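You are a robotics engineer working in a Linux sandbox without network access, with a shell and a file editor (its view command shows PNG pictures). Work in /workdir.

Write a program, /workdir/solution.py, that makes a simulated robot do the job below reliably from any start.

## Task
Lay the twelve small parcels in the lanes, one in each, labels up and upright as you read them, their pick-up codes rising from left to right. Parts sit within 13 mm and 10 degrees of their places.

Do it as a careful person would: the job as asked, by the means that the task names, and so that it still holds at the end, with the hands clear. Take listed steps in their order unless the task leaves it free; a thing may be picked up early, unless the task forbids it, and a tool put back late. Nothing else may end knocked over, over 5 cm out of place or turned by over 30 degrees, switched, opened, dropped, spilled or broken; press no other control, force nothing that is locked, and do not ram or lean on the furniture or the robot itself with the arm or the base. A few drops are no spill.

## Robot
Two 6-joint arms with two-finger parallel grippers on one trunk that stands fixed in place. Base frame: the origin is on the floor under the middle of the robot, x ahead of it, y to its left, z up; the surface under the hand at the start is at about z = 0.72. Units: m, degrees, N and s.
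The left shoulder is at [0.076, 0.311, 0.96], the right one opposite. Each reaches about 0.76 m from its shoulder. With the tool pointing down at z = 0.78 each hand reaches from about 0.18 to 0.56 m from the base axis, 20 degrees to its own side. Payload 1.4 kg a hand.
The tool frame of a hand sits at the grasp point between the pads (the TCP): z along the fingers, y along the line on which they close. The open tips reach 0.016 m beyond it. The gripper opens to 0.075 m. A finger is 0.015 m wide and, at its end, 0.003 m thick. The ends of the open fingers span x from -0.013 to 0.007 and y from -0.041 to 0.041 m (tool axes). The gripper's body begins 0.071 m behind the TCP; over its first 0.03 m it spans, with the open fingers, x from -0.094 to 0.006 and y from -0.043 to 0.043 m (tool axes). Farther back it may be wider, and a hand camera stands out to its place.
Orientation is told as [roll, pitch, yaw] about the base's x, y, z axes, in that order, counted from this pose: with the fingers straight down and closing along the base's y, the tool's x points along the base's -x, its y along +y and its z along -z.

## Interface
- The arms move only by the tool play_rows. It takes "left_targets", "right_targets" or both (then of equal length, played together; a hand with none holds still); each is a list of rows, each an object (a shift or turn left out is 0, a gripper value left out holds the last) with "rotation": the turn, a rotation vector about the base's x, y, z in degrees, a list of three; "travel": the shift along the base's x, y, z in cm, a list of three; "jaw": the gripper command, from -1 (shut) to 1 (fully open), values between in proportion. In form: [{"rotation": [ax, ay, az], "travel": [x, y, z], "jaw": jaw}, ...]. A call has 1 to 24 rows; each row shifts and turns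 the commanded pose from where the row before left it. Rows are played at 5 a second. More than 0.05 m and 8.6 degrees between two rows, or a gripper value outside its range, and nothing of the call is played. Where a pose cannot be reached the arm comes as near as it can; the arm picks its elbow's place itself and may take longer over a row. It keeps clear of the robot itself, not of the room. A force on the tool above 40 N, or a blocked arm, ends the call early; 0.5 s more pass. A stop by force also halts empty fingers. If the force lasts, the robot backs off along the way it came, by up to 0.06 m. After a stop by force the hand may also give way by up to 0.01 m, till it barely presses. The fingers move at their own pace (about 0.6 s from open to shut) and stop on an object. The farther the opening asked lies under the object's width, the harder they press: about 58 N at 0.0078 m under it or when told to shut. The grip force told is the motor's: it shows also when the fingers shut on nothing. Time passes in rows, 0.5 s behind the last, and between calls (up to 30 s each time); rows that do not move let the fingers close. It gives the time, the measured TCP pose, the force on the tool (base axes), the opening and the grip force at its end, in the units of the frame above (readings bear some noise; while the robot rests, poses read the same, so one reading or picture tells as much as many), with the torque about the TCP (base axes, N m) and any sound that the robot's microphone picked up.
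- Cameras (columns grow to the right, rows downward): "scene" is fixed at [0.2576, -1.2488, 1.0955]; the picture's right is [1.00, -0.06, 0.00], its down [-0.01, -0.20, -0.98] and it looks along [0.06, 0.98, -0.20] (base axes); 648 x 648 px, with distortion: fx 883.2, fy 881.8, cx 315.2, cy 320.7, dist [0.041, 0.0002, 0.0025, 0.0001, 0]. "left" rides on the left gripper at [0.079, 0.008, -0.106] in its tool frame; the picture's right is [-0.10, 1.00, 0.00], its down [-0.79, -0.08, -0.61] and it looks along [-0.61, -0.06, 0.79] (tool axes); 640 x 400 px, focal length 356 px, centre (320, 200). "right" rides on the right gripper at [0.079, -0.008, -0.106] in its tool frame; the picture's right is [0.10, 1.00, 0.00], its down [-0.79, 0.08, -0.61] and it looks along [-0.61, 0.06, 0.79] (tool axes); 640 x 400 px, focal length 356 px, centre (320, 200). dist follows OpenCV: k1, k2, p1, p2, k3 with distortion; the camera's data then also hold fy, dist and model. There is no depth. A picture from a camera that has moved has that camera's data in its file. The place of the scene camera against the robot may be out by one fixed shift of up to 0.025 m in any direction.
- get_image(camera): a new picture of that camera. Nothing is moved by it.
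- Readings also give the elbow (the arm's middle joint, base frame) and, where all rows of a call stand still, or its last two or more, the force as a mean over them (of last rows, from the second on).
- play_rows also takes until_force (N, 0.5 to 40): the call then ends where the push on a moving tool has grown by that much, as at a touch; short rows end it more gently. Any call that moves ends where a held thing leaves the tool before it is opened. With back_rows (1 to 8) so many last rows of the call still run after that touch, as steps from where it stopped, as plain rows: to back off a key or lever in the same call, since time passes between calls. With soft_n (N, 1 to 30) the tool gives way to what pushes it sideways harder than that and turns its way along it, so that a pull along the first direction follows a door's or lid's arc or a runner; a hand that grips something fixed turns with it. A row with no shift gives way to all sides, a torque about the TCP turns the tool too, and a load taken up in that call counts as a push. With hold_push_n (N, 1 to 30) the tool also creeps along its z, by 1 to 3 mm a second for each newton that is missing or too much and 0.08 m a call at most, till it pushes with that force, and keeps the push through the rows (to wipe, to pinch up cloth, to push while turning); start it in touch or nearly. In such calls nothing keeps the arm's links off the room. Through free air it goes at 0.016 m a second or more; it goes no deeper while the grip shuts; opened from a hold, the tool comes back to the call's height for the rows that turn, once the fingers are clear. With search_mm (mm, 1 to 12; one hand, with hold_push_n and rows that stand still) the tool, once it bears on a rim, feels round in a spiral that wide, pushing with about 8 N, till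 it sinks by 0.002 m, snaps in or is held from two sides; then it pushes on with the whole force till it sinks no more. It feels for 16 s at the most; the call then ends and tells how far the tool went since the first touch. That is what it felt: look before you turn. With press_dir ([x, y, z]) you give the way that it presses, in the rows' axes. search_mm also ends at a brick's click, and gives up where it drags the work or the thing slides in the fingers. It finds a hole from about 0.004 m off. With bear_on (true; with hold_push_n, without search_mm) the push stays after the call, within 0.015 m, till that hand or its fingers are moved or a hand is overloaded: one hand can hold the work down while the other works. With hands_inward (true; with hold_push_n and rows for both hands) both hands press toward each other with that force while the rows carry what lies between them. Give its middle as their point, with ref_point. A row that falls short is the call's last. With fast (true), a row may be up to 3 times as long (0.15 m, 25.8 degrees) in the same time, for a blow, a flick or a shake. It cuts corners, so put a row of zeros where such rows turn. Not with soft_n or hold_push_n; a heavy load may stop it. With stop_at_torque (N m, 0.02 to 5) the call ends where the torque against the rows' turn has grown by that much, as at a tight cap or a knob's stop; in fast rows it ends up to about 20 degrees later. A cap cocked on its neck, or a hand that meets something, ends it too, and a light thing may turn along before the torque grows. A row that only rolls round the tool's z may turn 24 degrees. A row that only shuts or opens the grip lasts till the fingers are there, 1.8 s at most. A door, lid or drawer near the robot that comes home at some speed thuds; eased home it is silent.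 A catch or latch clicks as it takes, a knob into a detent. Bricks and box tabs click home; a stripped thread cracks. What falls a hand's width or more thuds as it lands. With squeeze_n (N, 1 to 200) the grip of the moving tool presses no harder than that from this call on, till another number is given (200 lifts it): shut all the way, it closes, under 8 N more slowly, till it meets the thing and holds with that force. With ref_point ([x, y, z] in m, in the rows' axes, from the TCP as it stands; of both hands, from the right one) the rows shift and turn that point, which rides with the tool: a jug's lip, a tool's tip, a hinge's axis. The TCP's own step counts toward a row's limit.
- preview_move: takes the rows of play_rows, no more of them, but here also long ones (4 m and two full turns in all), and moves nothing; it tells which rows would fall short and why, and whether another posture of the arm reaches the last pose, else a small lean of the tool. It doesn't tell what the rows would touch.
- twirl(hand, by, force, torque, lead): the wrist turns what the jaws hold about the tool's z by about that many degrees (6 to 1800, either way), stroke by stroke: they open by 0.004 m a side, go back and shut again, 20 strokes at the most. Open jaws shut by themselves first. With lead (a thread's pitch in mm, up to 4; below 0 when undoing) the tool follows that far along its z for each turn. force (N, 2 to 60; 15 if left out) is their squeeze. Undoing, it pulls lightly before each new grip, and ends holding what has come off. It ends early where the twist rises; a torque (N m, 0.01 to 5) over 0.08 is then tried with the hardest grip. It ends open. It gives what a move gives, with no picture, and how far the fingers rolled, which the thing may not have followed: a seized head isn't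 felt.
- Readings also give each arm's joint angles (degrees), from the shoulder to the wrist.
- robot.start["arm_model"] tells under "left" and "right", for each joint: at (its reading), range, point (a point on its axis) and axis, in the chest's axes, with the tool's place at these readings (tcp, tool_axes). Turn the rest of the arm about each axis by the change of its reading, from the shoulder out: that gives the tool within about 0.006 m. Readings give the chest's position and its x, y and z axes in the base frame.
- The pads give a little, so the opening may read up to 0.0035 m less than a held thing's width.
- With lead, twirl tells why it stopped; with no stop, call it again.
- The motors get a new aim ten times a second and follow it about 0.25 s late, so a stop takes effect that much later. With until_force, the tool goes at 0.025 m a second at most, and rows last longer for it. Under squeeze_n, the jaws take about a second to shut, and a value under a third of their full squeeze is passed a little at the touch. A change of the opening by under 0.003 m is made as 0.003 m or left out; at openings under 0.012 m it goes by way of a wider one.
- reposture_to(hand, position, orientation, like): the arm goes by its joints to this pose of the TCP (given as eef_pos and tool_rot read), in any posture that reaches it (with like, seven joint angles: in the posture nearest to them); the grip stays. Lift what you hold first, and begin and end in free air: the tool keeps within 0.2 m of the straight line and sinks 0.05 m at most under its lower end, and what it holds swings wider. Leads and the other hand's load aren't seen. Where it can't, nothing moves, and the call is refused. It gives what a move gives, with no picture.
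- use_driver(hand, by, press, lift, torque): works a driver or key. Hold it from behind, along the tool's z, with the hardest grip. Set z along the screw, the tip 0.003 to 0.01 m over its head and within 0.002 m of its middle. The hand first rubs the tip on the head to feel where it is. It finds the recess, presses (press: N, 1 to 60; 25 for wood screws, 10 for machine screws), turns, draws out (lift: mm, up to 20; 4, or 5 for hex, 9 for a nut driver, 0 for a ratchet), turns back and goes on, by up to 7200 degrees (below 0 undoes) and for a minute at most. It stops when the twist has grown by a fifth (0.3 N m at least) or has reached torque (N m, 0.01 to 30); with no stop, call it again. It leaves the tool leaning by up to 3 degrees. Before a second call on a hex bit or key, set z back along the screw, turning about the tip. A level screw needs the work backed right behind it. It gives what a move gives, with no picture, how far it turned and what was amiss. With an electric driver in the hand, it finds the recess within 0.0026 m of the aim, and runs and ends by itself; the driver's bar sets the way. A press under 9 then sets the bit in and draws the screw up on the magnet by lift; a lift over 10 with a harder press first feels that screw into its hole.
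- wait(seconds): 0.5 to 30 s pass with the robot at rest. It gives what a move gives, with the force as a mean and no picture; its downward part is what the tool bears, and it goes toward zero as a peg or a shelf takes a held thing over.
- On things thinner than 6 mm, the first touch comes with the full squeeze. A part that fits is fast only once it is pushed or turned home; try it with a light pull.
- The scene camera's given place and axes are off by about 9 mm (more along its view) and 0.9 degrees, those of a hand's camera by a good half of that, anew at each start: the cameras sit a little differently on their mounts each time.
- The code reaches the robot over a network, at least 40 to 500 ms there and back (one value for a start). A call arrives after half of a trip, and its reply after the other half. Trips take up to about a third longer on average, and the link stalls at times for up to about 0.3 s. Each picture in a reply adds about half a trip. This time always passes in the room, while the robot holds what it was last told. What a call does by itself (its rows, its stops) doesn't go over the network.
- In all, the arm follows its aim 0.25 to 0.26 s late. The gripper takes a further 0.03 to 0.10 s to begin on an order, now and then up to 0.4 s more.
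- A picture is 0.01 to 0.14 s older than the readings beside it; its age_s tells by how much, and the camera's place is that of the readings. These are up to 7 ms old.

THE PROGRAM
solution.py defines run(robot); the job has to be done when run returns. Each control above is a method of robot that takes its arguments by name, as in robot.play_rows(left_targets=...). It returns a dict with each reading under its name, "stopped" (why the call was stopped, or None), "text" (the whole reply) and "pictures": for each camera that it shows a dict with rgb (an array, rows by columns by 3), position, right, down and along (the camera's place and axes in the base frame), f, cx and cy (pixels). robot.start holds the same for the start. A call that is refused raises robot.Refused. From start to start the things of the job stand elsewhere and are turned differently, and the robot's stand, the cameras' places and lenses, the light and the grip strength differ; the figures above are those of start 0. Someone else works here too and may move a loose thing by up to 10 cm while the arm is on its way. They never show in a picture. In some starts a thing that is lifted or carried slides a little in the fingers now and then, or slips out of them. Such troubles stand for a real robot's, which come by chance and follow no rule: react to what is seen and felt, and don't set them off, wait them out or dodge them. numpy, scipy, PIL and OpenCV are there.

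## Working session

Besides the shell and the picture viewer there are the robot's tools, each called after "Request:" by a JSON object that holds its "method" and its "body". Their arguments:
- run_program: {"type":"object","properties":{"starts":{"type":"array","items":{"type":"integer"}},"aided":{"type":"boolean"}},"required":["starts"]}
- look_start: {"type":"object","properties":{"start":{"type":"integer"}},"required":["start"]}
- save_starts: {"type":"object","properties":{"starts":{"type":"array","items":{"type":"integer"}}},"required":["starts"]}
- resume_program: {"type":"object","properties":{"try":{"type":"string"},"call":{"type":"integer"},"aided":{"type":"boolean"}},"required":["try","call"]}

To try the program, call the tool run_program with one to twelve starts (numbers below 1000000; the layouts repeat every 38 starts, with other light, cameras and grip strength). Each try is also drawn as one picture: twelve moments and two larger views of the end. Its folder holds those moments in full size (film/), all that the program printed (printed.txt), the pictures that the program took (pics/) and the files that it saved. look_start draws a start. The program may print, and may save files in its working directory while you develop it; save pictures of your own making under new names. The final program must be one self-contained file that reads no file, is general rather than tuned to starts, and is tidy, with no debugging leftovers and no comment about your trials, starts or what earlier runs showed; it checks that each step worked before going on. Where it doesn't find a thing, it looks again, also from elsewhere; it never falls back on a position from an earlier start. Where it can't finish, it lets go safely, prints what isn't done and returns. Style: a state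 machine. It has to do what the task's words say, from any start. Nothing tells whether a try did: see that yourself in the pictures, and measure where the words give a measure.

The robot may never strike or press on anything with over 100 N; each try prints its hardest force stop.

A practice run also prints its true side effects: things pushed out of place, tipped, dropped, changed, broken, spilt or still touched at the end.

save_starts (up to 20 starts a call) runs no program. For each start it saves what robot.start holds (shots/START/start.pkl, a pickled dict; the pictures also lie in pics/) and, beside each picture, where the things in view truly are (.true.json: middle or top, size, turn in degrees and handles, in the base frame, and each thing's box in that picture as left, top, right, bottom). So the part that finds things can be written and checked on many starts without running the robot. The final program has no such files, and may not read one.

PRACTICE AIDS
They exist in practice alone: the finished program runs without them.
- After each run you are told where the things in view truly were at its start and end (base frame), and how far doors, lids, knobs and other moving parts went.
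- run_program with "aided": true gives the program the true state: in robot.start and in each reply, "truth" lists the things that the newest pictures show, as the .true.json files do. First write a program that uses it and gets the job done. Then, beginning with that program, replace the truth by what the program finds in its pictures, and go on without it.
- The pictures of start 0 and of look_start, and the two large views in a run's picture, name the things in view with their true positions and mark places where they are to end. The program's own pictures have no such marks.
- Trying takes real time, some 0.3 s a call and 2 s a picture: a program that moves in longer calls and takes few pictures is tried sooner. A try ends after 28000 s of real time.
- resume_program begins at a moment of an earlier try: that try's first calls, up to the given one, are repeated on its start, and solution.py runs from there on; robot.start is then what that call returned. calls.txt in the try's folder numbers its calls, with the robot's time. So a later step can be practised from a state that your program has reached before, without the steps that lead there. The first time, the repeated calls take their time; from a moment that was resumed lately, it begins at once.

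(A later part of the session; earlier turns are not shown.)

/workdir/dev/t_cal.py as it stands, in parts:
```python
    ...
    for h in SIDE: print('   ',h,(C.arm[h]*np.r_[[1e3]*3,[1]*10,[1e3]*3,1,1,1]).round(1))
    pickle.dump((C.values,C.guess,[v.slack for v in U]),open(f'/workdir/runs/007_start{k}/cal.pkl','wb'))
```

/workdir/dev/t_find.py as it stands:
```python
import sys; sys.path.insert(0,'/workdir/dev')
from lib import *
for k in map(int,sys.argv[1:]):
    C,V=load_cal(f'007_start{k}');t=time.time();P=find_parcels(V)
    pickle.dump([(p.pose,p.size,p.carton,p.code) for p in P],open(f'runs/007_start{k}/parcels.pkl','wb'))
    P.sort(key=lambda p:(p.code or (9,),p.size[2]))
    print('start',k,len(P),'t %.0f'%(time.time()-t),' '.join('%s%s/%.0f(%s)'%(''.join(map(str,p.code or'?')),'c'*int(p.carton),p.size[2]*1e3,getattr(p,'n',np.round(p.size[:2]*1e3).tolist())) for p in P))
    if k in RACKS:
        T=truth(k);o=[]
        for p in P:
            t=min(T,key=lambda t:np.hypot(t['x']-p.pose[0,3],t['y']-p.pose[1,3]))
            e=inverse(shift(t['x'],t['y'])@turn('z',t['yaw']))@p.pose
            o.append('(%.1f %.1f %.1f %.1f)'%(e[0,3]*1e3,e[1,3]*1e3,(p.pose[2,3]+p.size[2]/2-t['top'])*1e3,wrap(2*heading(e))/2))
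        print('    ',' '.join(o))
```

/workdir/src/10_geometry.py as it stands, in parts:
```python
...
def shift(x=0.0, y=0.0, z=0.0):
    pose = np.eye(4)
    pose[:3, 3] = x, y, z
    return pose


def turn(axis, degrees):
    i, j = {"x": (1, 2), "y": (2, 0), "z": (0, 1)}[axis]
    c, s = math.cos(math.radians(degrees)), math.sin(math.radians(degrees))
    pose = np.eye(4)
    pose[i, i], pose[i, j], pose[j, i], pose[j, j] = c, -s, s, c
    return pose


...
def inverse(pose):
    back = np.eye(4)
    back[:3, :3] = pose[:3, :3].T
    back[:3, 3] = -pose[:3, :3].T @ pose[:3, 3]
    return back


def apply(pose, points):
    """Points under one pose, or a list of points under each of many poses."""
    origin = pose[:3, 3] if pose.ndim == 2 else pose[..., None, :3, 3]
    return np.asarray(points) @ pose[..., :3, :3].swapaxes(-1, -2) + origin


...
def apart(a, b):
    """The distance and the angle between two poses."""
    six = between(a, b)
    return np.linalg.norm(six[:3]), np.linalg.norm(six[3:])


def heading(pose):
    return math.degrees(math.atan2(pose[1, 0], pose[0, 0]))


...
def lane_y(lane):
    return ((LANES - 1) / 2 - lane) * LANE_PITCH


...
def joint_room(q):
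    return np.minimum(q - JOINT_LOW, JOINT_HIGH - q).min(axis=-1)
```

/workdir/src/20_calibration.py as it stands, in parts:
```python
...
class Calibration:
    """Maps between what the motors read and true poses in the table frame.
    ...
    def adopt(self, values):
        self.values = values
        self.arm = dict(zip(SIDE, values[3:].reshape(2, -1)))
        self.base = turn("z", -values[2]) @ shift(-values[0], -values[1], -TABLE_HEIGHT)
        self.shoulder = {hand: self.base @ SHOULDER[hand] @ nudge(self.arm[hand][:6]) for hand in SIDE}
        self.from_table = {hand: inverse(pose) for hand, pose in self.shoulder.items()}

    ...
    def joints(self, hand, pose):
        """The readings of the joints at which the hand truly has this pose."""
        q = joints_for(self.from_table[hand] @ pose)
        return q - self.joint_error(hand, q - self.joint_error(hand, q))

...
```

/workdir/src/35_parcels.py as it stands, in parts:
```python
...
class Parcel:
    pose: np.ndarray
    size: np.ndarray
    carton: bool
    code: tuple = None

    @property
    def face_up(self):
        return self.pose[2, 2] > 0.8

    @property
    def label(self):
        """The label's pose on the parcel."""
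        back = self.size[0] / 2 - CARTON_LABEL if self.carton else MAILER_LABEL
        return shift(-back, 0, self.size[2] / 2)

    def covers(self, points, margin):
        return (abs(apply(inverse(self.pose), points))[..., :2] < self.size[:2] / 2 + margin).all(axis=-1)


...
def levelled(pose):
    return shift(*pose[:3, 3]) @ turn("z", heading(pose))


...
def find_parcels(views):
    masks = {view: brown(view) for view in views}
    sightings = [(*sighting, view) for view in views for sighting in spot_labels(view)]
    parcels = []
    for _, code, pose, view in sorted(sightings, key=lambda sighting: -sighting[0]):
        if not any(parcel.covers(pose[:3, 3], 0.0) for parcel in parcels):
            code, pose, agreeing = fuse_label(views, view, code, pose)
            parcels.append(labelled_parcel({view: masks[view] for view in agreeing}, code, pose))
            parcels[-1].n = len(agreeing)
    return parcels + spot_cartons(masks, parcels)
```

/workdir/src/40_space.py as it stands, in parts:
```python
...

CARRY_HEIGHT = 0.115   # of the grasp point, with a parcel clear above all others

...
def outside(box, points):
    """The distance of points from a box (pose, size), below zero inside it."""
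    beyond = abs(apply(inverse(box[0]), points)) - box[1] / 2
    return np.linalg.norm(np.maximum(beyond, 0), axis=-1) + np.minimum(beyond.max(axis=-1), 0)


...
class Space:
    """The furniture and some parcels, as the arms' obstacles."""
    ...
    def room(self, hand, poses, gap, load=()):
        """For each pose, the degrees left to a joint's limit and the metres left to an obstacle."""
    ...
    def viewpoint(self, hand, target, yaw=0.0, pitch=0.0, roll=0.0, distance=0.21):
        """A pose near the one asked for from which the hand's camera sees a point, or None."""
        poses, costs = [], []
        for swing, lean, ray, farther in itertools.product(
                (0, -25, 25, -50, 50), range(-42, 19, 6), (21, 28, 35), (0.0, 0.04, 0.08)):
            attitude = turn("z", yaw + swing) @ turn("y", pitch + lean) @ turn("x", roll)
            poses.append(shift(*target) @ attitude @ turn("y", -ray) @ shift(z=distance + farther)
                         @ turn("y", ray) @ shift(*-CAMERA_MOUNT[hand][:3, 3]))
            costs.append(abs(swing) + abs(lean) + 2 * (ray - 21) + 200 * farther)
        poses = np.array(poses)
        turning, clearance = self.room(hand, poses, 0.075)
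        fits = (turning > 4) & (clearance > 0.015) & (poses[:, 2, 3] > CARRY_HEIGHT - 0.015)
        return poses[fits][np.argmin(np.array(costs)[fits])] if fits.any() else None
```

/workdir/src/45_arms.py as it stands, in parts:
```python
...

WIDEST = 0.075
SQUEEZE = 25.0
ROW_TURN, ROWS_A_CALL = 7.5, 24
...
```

View /workdir/tmp/a.png

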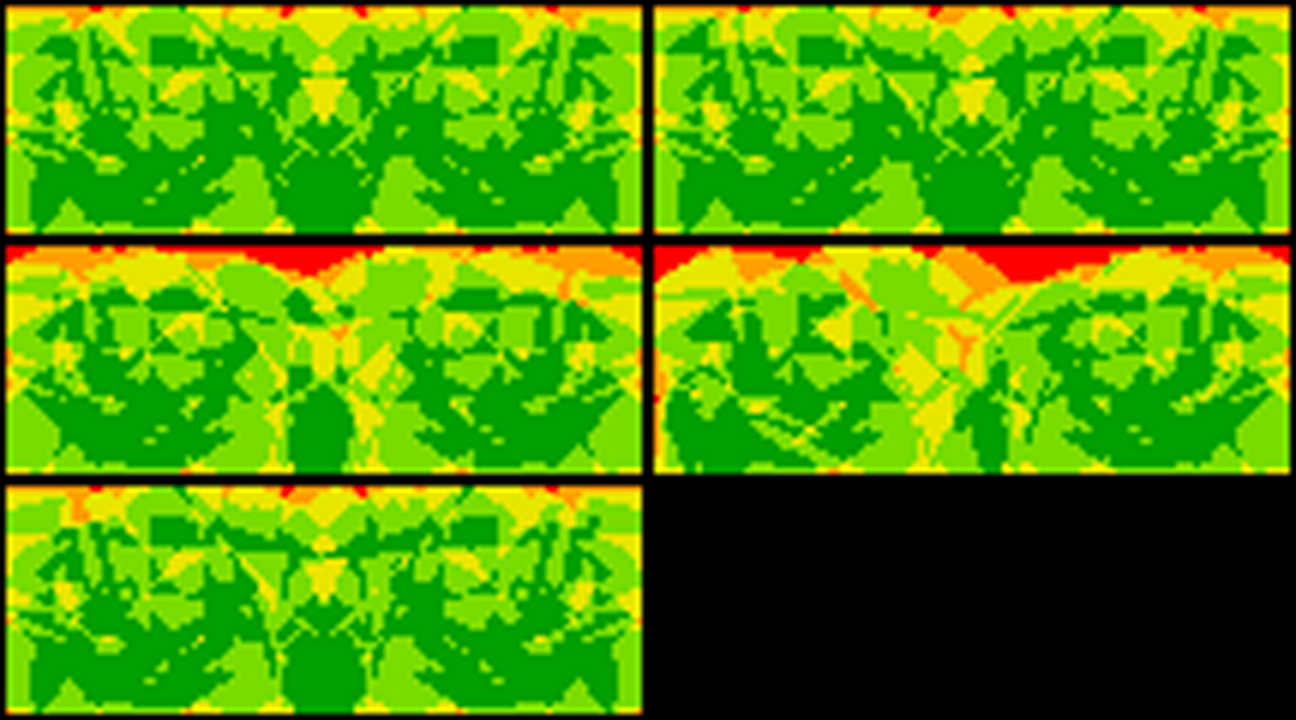

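```bash
cd /workdir; cat > src/50_planner.py <<'E'
# ----------------------------------------------------------------------------
# Planning: which grip, and by way of which resting places
#
# A seat is the pose on the floor under a lying parcel's middle. A wrist cannot
# make a half turn and neither arm reaches all lanes, so some parcels are set
# down on the way and taken anew.
# ----------------------------------------------------------------------------

LEAST_PLAY = 0.0035    # between a parcel and each open finger
GRIP_OFFSET = 0.025


@dataclass(frozen=True)
class Grip:
    hand: str
    facing: int     # the hand's turn on the parcel
    offset: float   # from the parcel's middle along the hand's x
    pitch: int

    def over_seat(self, parcel):
        height = max(0.027, parcel.size[2] - 0.010)
        return turn("z", self.facing) @ shift(self.offset, 0, height) @ turn("y", self.pitch)


GRIPS = [Grip(hand, facing, offset, pitch) for facing in (0, 180) for hand in SIDE
         for offset in (0.0, -GRIP_OFFSET, GRIP_OFFSET) for pitch in (12, 0, -10, -18, -26, -34)]
TABLE_SEATS = np.array([shift(x, y) @ turn("z", angle) for x in np.arange(-0.245, -0.14, 0.02)
                        for y in np.arange(-0.48, 0.49, 0.024) for angle in range(0, 180, 15)])
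OUTLINE = np.array([[x, y, 0.5] for x in np.linspace(-0.5, 0.5, 7) for y in (-0.5, 0, 0.5)])


def lane_seat(lane):
    return shift(0, lane_y(lane), LANE_FLOOR)


def grip_costs(space, parcel, seats):
    """What each grip (columns) costs at each seat (rows); infinite where it cannot be had."""
    costs, gap = np.full((len(seats), len(GRIPS)), np.inf), parcel.size[1] + 2 * LEAST_PLAY
    for column, grip in enumerate(GRIPS):
        poses = seats @ grip.over_seat(parcel)
        turning, clearance = space.room(grip.hand, poses, gap)
        poses[:, 2, 3] = CARRY_HEIGHT
        turning = np.minimum(turning, joint_room(space.calibration.joints(grip.hand, poses)))
        cost = (0.5 + abs(grip.pitch + 5) / 300 + abs(grip.offset) * 5
                + 0.04 * np.maximum(12 - turning, 0) + 60 * np.maximum(0.008 - clearance, 0))
        costs[:, column] = np.where((turning > 2.5) & (clearance > -0.002), cost, np.inf)
    return costs


def seat_clearance(parcel, seats, others):
    """How far the parcel would lie from the nearest other one at each seat."""
    outline = apply(seats, OUTLINE * [*parcel.size[:2], 0.03])
    return np.min([np.ones(len(seats))] + [outside((other.pose, other.size), outline).min(axis=1)
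                                           for other in others], axis=0)


def resting_seats(space, parcel, others):
    """The free seats on the table and in the lanes, both ways round, and the grips' costs there."""
    outline = apply(TABLE_SEATS, OUTLINE * parcel.size)
    on_table = ((outline[..., 0] > TABLE_FRONT + 0.006) & (outline[..., 0] < RACK_FRONT - 0.008)
                & (abs(outline[..., 1]) < TABLE_END - 0.01)).all(axis=1)
    seats = np.r_[TABLE_SEATS[on_table], [lane_seat(lane) for lane in range(LANES)]]
    clearance = seat_clearance(parcel, seats, others)
    seats, clearance = seats[clearance > 0.010], clearance[clearance > 0.010]
    costs = grip_costs(space, parcel, seats)
    costs += (10 * np.maximum(0.03 - clearance, 0) + 0.3 * (seats[:, 2, 3] > 0))[:, None]
    return np.r_[seats, seats @ turn("z", 180)], np.r_[costs, np.roll(costs, len(GRIPS) // 2, axis=1)]


def routes(calibration, parcel, others, lane, rests):
    """For each grip: the cost of bringing a parcel so held to its lane, and where to lay it next.

    With `rests` it may be set down on the way; if its lane is taken, it has to be.
    """
    goal, space = lane_seat(lane), Space(calibration, others)
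    taken = seat_clearance(parcel, goal[None], others)[0] < 0.004
    beside = [other for other in others if seat_clearance(parcel, goal[None], [other])[0] >= 0.004]
    final = grip_costs(Space(calibration, beside), parcel, goal[None])[0]
    costs, nexts = final + (np.inf if taken else 0), np.tile(goal, (len(GRIPS), 1, 1))
    if rests:
        seats, at_rest = resting_seats(space, parcel, others)
        detour = 0.2 * sum(np.linalg.norm((seats - end)[:, :2, 3], axis=1) for end in (parcel.pose, goal))
        onward = final
        for _ in range(3):
            by_seat = at_rest + (np.minimum((at_rest + onward).min(axis=1), 20) + detour)[:, None]
            onward = np.minimum(final, by_seat.min(axis=0, initial=np.inf))
        better = by_seat.min(axis=0, initial=np.inf) < costs
        if better.any():
            costs[better], nexts[better] = by_seat.min(axis=0)[better], seats[by_seat.argmin(axis=0)[better]]
    return costs, nexts


def meeting(space, parcel, giving, taking):
    """The poses of two hands that hold a parcel between them from opposite faces, or None."""
    middles = np.array([shift(x, y, z) for z in np.arange(0.15, 0.27, 0.02)
                        for x in np.arange(-0.26, -0.02, 0.02) for y in np.arange(-0.18, 0.09, 0.03)])
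    poses, ease = [], np.full(len(middles), 12.0)
    for grip in (giving, taking):
        poses.append(middles @ turn("x", -90 * SIDE[grip.hand]) @ shift(z=-parcel.size[2] / 2)
                     @ turn("z", grip.facing) @ grip.over_seat(parcel))
        for back in (0.0, STAND_OFF):
            turning, clearance = space.room(grip.hand, poses[-1] @ shift(z=back), WIDEST)
            ease = np.minimum(ease, np.where(clearance > 0.03, turning, -1))
    best = np.argmax(ease - 30 * middles[:, 2, 3] + middles[:, 0, 3] * -2)
    return (poses[0][best], poses[1][best]) if ease[best] > 3 else None


STAND_OFF = 0.08
E
python - <<'E'
s=open('/workdir/src/35_parcels.py').read()
s=s.replace('''    def covers(self''','''    @property
    def seat(self):
        return shift(z=-self.size[2] / 2) @ levelled(self.pose)

    def covers(self''')
s=s.replace("    code: tuple = None\n","    code: tuple = None\n    sightings: int = 0\n").replace("parcels[-1].n = len(agreeing)","parcels[-1].sightings = len(agreeing)")
open('/workdir/src/35_parcels.py','w').write(s)
s=open('/workdir/src/45_arms.py').read()
s=s.replace("WIDEST = 0.075\n","");open('/workdir/src/45_arms.py','w').write(s)
s=open('/workdir/src/40_space.py').read()
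s=s.replace("CARRY_HEIGHT = ","WIDEST = 0.075         # the gripper's opening\nCARRY_HEIGHT = ",1).replace("poses, 0.075)","poses, WIDEST)");open('/workdir/src/40_space.py','w').write(s)
E
sed -i "s/getattr(p,'n',np.round(p.size\[:2\]\*1e3).tolist())/p.sightings or np.round(p.size[:2]*1e3).tolist()/" dev/t_find.py
export OMP_NUM_THREADS=1 OPENBLAS_NUM_THREADS=1; python dev/t_find.py 0 4 15 19 20 21 >tmp/o1 2>&1 & python dev/t_find.py 22 26 28 32 33 35 >tmp/o2 2>&1; wait; cut -c1-20,150- tmp/o1 tmp/o2 | grep start
cat > dev/t_plan.py <<'E'
import sys; sys.path.insert(0,'/workdir/dev')
from lib import *
for k in map(int,sys.argv[1:]):
    vals,guess,sl=pickle.load(open(f'/workdir/runs/007_start{k}/cal.pkl','rb'));C=Calibration(*guess[:2]);C.adopt(vals)
    P=[Parcel(*p) for p in pickle.load(open(f'runs/007_start{k}/parcels.pkl','rb'))];t=time.time()
    print('start',k,C.values[:2])
    for p,c in zip([p for p in P if p.code is None],[(7,2,0,8),(7,4,5,1)]):
        O=[o for o in P if o is not p];S=Space(C,O);c0=grip_costs(S,p,p.seat[None])[0];c0[[g.offset<=0 for g in GRIPS]]=np.inf;g=GRIPS[c0.argmin()]
        tk=Grip('left' if g.hand=='right' else 'right',0,-GRIP_OFFSET,-18);m=meeting(S,p,g,tk)
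        print('  flip',g,c0.min().round(2),m and (apply(inverse(C.base),m[0][:3,3]),C.joints(g.hand,m[0]).round(),C.joints(tk.hand,m[1]).round()))
        p.code=c;p.pose=levelled(p.pose)
    order=sorted(P,key=lambda p:p.code);log=[]
    for step in range(40):
        todo=[p for p in order if apart(p.seat,lane_seat(order.index(p)))[0]>.005 or abs(heading(p.pose))>5]
        if not todo: break
        best=(np.inf,)
        for rests in (False,True):
          for p in todo:
            O=[o for o in P if o is not p];c0=grip_costs(Space(C,O),p,p.seat[None])[0]
            if not np.isfinite(c0).any(): continue
            c,n=routes(C,p,O,order.index(p),rests);j=np.argmin(c0+c)
            if c0[j]+c[j]<best[0]: best=(c0[j]+c[j],p,GRIPS[j],n[j])
            if rests and best[0]<4.5: break
          if best[0]<np.inf: break
        if best[0]==np.inf: print('  STUCK',[p.code for p in todo]);break
        _,p,g,n=best;p.pose=n@shift(z=p.size[2]/2)
        log.append('%s %s%d/%+d/%d>%s %.1f'%(''.join(map(str,p.code)),g.hand[0],g.facing,g.offset*1e3,g.pitch,'L%d'%round(5.5-n[1,3]/.072) if n[2,3]>0 else '(%.2f %.2f %d)'%(*n[:2,3],heading(n)),best[0]))
    print('  ',len(log),'t %.0f'%(time.time()-t),' | '.join(log))
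E
python dev/t_plan.py 0 28 >tmp/o1 2>&1 & python dev/t_plan.py 33 26 >tmp/o2 2>&1; wait; cat tmp/o1 tmp/o2
```

```text
start 0 12 t 15 7012?c/43([117.0, 48.0])
start 4 12 t 13 7012?c/42([117.0, 49.0])
start 15 12 t 13 701 ?c/43([117.0, 48.0])
start 19 12 t 15 701 ?c/43([116.0, 48.0])
start 20 12 t 14 701 ?c/43([117.0, 49.0])
start 21 12 t 15 701 ?c/44([117.0, 48.0])
start 22 11 t 14 701.0, 48.0])
start 26 12 t 13 701 ?c/42([117.0, 48.0])
start 28 12 t 14 701 ?c/44([117.0, 48.0])
start 32 12 t 14 701 ?c/43([117.0, 48.0])
start 33 12 t 12 701 ?c/44([117.0, 48.0])
start 35 12 t 13 701) ?c/44([117.0, 48.0])
start 0 [0.57 0.04]
  flip Grip(hand='left', facing=0, offset=0.025, pitch=0) 0.64 (array([ 0.55, -0.09,  0.95]), array([-21.,  77.,  43., -29., -71.,  89.]), array([  3.,  41., 117., -75.,  68., -92.]))
  flip Grip(hand='left', facing=180, offset=0.025, pitch=-10) 0.64 (array([ 0.55, -0.06,  0.97]), array([-19.,  62.,  68., -39., -63.,  89.]), array([  7.,  38., 116., -71.,  64., -92.]))
   40 t 70 7415 r0/+0/-18>L10 1.1 | 7120 l0/+0/-18>L4 1.1 | 7208 l0/+0/-34>L6 1.2 | 7012 l0/+0/-26>L0 1.2 | 7021 r0/+0/-18>(-0.17 0.00 0) 2.4 | 7021 l0/+0/0>(-0.17 0.00 0) 2.2 | 7021 l0/+0/0>(-0.17 0.00 0) 2.2 | 7021 l0/+0/0>(-0.17 0.00 0) 2.2 | 7021 l0/+0/0>(-0.17 0.00 0) 2.2 | 7021 l0/+0/0>(-0.17 0.00 0) 2.2 | 7021 l0/+0/0>(-0.17 0.00 0) 2.2 | 7021 l0/+0/0>(-0.17 0.00 0) 2.2 | 7021 l0/+0/0>(-0.17 0.00 0) 2.2 | 7021 l0/+0/0>(-0.17 0.00 0) 2.2 | 7021 l0/+0/0>(-0.17 0.00 0) 2.2 | 7021 l0/+0/0>(-0.17 0.00 0) 2.2 | 7021 l0/+0/0>(-0.17 0.00 0) 2.2 | 7021 l0/+0/0>(-0.17 0.00 0) 2.2 | 7021 l0/+0/0>(-0.17 0.00 0) 2.2 | 7021 l0/+0/0>(-0.17 0.00 0) 2.2 | 7021 l0/+0/0>(-0.17 0.00 0) 2.2 | 7021 l0/+0/0>(-0.17 0.00 0) 2.2 | 7021 l0/+0/0>(-0.17 0.00 0) 2.2 | 7021 l0/+0/0>(-0.17 0.00 0) 2.2 | 7021 l0/+0/0>(-0.17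 0.00 0) 2.2 | 7021 l0/+0/0>(-0.17 0.00 0) 2.2 | 7021 l0/+0/0>(-0.17 0.00 0) 2.2 | 7021 l0/+0/0>(-0.17 0.00 0) 2.2 | 7021 l0/+0/0>(-0.17 0.00 0) 2.2 | 7021 l0/+0/0>(-0.17 0.00 0) 2.2 | 7021 l0/+0/0>(-0.17 0.00 0) 2.2 | 7021 l0/+0/0>(-0.17 0.00 0) 2.2 | 7021 l0/+0/0>(-0.17 0.00 0) 2.2 | 7021 l0/+0/0>(-0.17 0.00 0) 2.2 | 7021 l0/+0/0>(-0.17 0.00 0) 2.2 | 7021 l0/+0/0>(-0.17 0.00 0) 2.2 | 7021 l0/+0/0>(-0.17 0.00 0) 2.2 | 7021 l0/+0/0>(-0.17 0.00 0) 2.2 | 7021 l0/+0/0>(-0.17 0.00 0) 2.2 | 7021 l0/+0/0>(-0.17 0.00 0) 2.2
start 28 [ 0.48 -0.05]
  flip Grip(hand='left', facing=180, offset=0.025, pitch=0) 0.64 (array([ 0.46, -0.07,  0.99]), array([-24.,  48.,  92., -49., -66.,  87.]), array([  7.,  24., 138., -73.,  64., -89.]))
  flip Grip(hand='right', facing=0, offset=0.025, pitch=0) 0.64 (array([0.4 , 0.03, 0.99]), array([ 24.,  34., 118., -64.,  65., -89.]), array([-15.,  18., 147., -75., -57.,  86.]))
   19 t 24 7120 l0/+0/-18>L4 1.1 | 7208 r0/+0/-10>L6 1.2 | 7451 r0/+25/-18>L11 2.1 | 7012 r0/+0/0>(-0.21 -0.14 -75) 2.4 | 7012 l0/+0/-18>L0 1.1 | 7021 r0/+0/-18>(-0.21 -0.14 -75) 2.4 | 7304 r0/+0/-18>L8 1.3 | 7146 l0/+0/-18>L5 1.4 | 7021 l0/+0/-18>L1 1.1 | 7035 l180/+0/12>(-0.17 0.14 59) 2.3 | 7035 l0/+0/-18>L2 1.1 | 7053 r180/+0/0>(-0.15 0.12 -90) 2.4 | 7053 l0/+0/-18>L3 1.3 | 7280 l0/+0/0>(-0.15 0.22 90) 2.2 | 7280 r0/+0/-18>L7 1.1 | 7340 r180/+0/0>(-0.19 -0.29 59) 2.2 | 7340 r0/+0/-18>L9 1.1 | 7415 l180/+0/0>(-0.17 -0.05 59) 2.3 | 7415 r0/+0/-18>L10 1.2
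start 33 [0.62 0.1 ]
  flip Grip(hand='left', facing=180, offset=0.025, pitch=0) 0.64 (array([ 0.56, -0.07,  0.89]), array([-20.,  82.,  47., -42., -70.,  95.]), array([  4.,  54., 110., -77.,  68., -91.]))
  flip Grip(hand='left', facing=0, offset=0.025, pitch=0) 0.64 (array([ 0.56, -0.07,  0.89]), array([-20.,  82.,  47., -42., -70.,  95.]), array([  4.,  54., 110., -77.,  68., -91.]))
   40 t 81 7415 r0/+0/-26>L10 1.1 | 7451 r0/+0/-26>L11 1.1 | 7012 r180/+0/-10>(-0.15 -0.10 -90) 2.5 | 7012 l0/+0/-34>L0 1.4 | 7021 r0/+0/-34>(-0.17 0.00 0) 2.5 | 7021 l0/+0/0>(-0.17 0.00 0) 2.3 | 7021 l0/+0/0>(-0.17 0.00 0) 2.3 | 7021 l0/+0/0>(-0.17 0.00 0) 2.3 | 7021 l0/+0/0>(-0.17 0.00 0) 2.3 | 7021 l0/+0/0>(-0.17 0.00 0) 2.3 | 7021 l0/+0/0>(-0.17 0.00 0) 2.3 | 7021 l0/+0/0>(-0.17 0.00 0) 2.3 | 7021 l0/+0/0>(-0.17 0.00 0) 2.3 | 7021 l0/+0/0>(-0.17 0.00 0) 2.3 | 7021 l0/+0/0>(-0.17 0.00 0) 2.3 | 7021 l0/+0/0>(-0.17 0.00 0) 2.3 | 7021 l0/+0/0>(-0.17 0.00 0) 2.3 | 7021 l0/+0/0>(-0.17 0.00 0) 2.3 | 7021 l0/+0/0>(-0.17 0.00 0) 2.3 | 7021 l0/+0/0>(-0.17 0.00 0) 2.3 | 7021 l0/+0/0>(-0.17 0.00 0) 2.3 | 7021 l0/+0/0>(-0.17 0.00 0) 2.3 | 7021 l0/+0/0>(-0.17 0.00 0) 2.3 | 7021 l0/+0/0>(-0.17 0.00 0) 2.3 | 7021 l0/+0/0>(-0.17 0.00 0) 2.3 | 7021 l0/+0/0>(-0.17 0.00 0) 2.3 | 7021 l0/+0/0>(-0.17 0.00 0) 2.3 | 7021 l0/+0/0>(-0.17 0.00 0) 2.3 | 7021 l0/+0/0>(-0.17 0.00 0) 2.3 | 7021 l0/+0/0>(-0.17 0.00 0) 2.3 | 7021 l0/+0/0>(-0.17 0.00 0) 2.3 | 7021 l0/+0/0>(-0.17 0.00 0) 2.3 | 7021 l0/+0/0>(-0.17 0.00 0) 2.3 | 7021 l0/+0/0>(-0.17 0.00 0) 2.3 | 7021 l0/+0/0>(-0.17 0.00 0) 2.3 | 7021 l0/+0/0>(-0.17 0.00 0) 2.3 | 7021 l0/+0/0>(-0.17 0.00 0) 2.3 | 7021 l0/+0/0>(-0.17 0.00 0) 2.3 | 7021 l0/+0/0>(-0.17 0.00 0) 2.3 | 7021 l0/+0/0>(-0.17 0.00 0) 2.3
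start 26 [0.57 0.14]
  flip Grip(hand='left', facing=0, offset=0.025, pitch=0) 0.64 (array([ 0.43, -0.03,  0.99]), array([-20.,  41., 106., -58., -69.,  88.]), array([ 15.,  20., 143., -76.,  57., -92.]))
  flip Grip(hand='left', facing=0, offset=0.025, pitch=0) 0.64 (array([ 0.43, -0.03,  0.99]), array([-20.,  41., 106., -58., -69.,  88.]), array([ 15.,  20., 142., -76.,  57., -92.]))
   18 t 23 7451 r0/+0/-18>L11 1.1 | 7208 l0/+0/-26>L6 1.2 | 7012 l0/+0/-26>L0 1.3 | 7415 r0/+0/-34>L10 1.4 | 7021 r0/+0/-26>(-0.15 0.00 75) 2.4 | 7304 l0/-25/-34>L8 1.5 | 7146 l0/+0/-18>L5 1.3 | 7021 l0/+0/-18>L1 1.1 | 7035 l180/+0/0>(-0.17 0.17 75) 2.2 | 7035 l0/+0/-18>L2 1.1 | 7053 r0/+0/0>(-0.17 -0.22 0) 2.3 | 7053 l0/+0/-18>L3 1.1 | 7120 l180/+0/-26>(-0.15 0.19 90) 2.5 | 7120 l0/+0/-18>L4 1.3 | 7280 l180/+0/0>(-0.15 0.22 90) 2.3 | 7280 l0/+0/-34>L7 1.2 | 7340 r180/+0/0>(-0.15 -0.29 105) 2.2 | 7340 r0/+0/-18>L9 1.2
```

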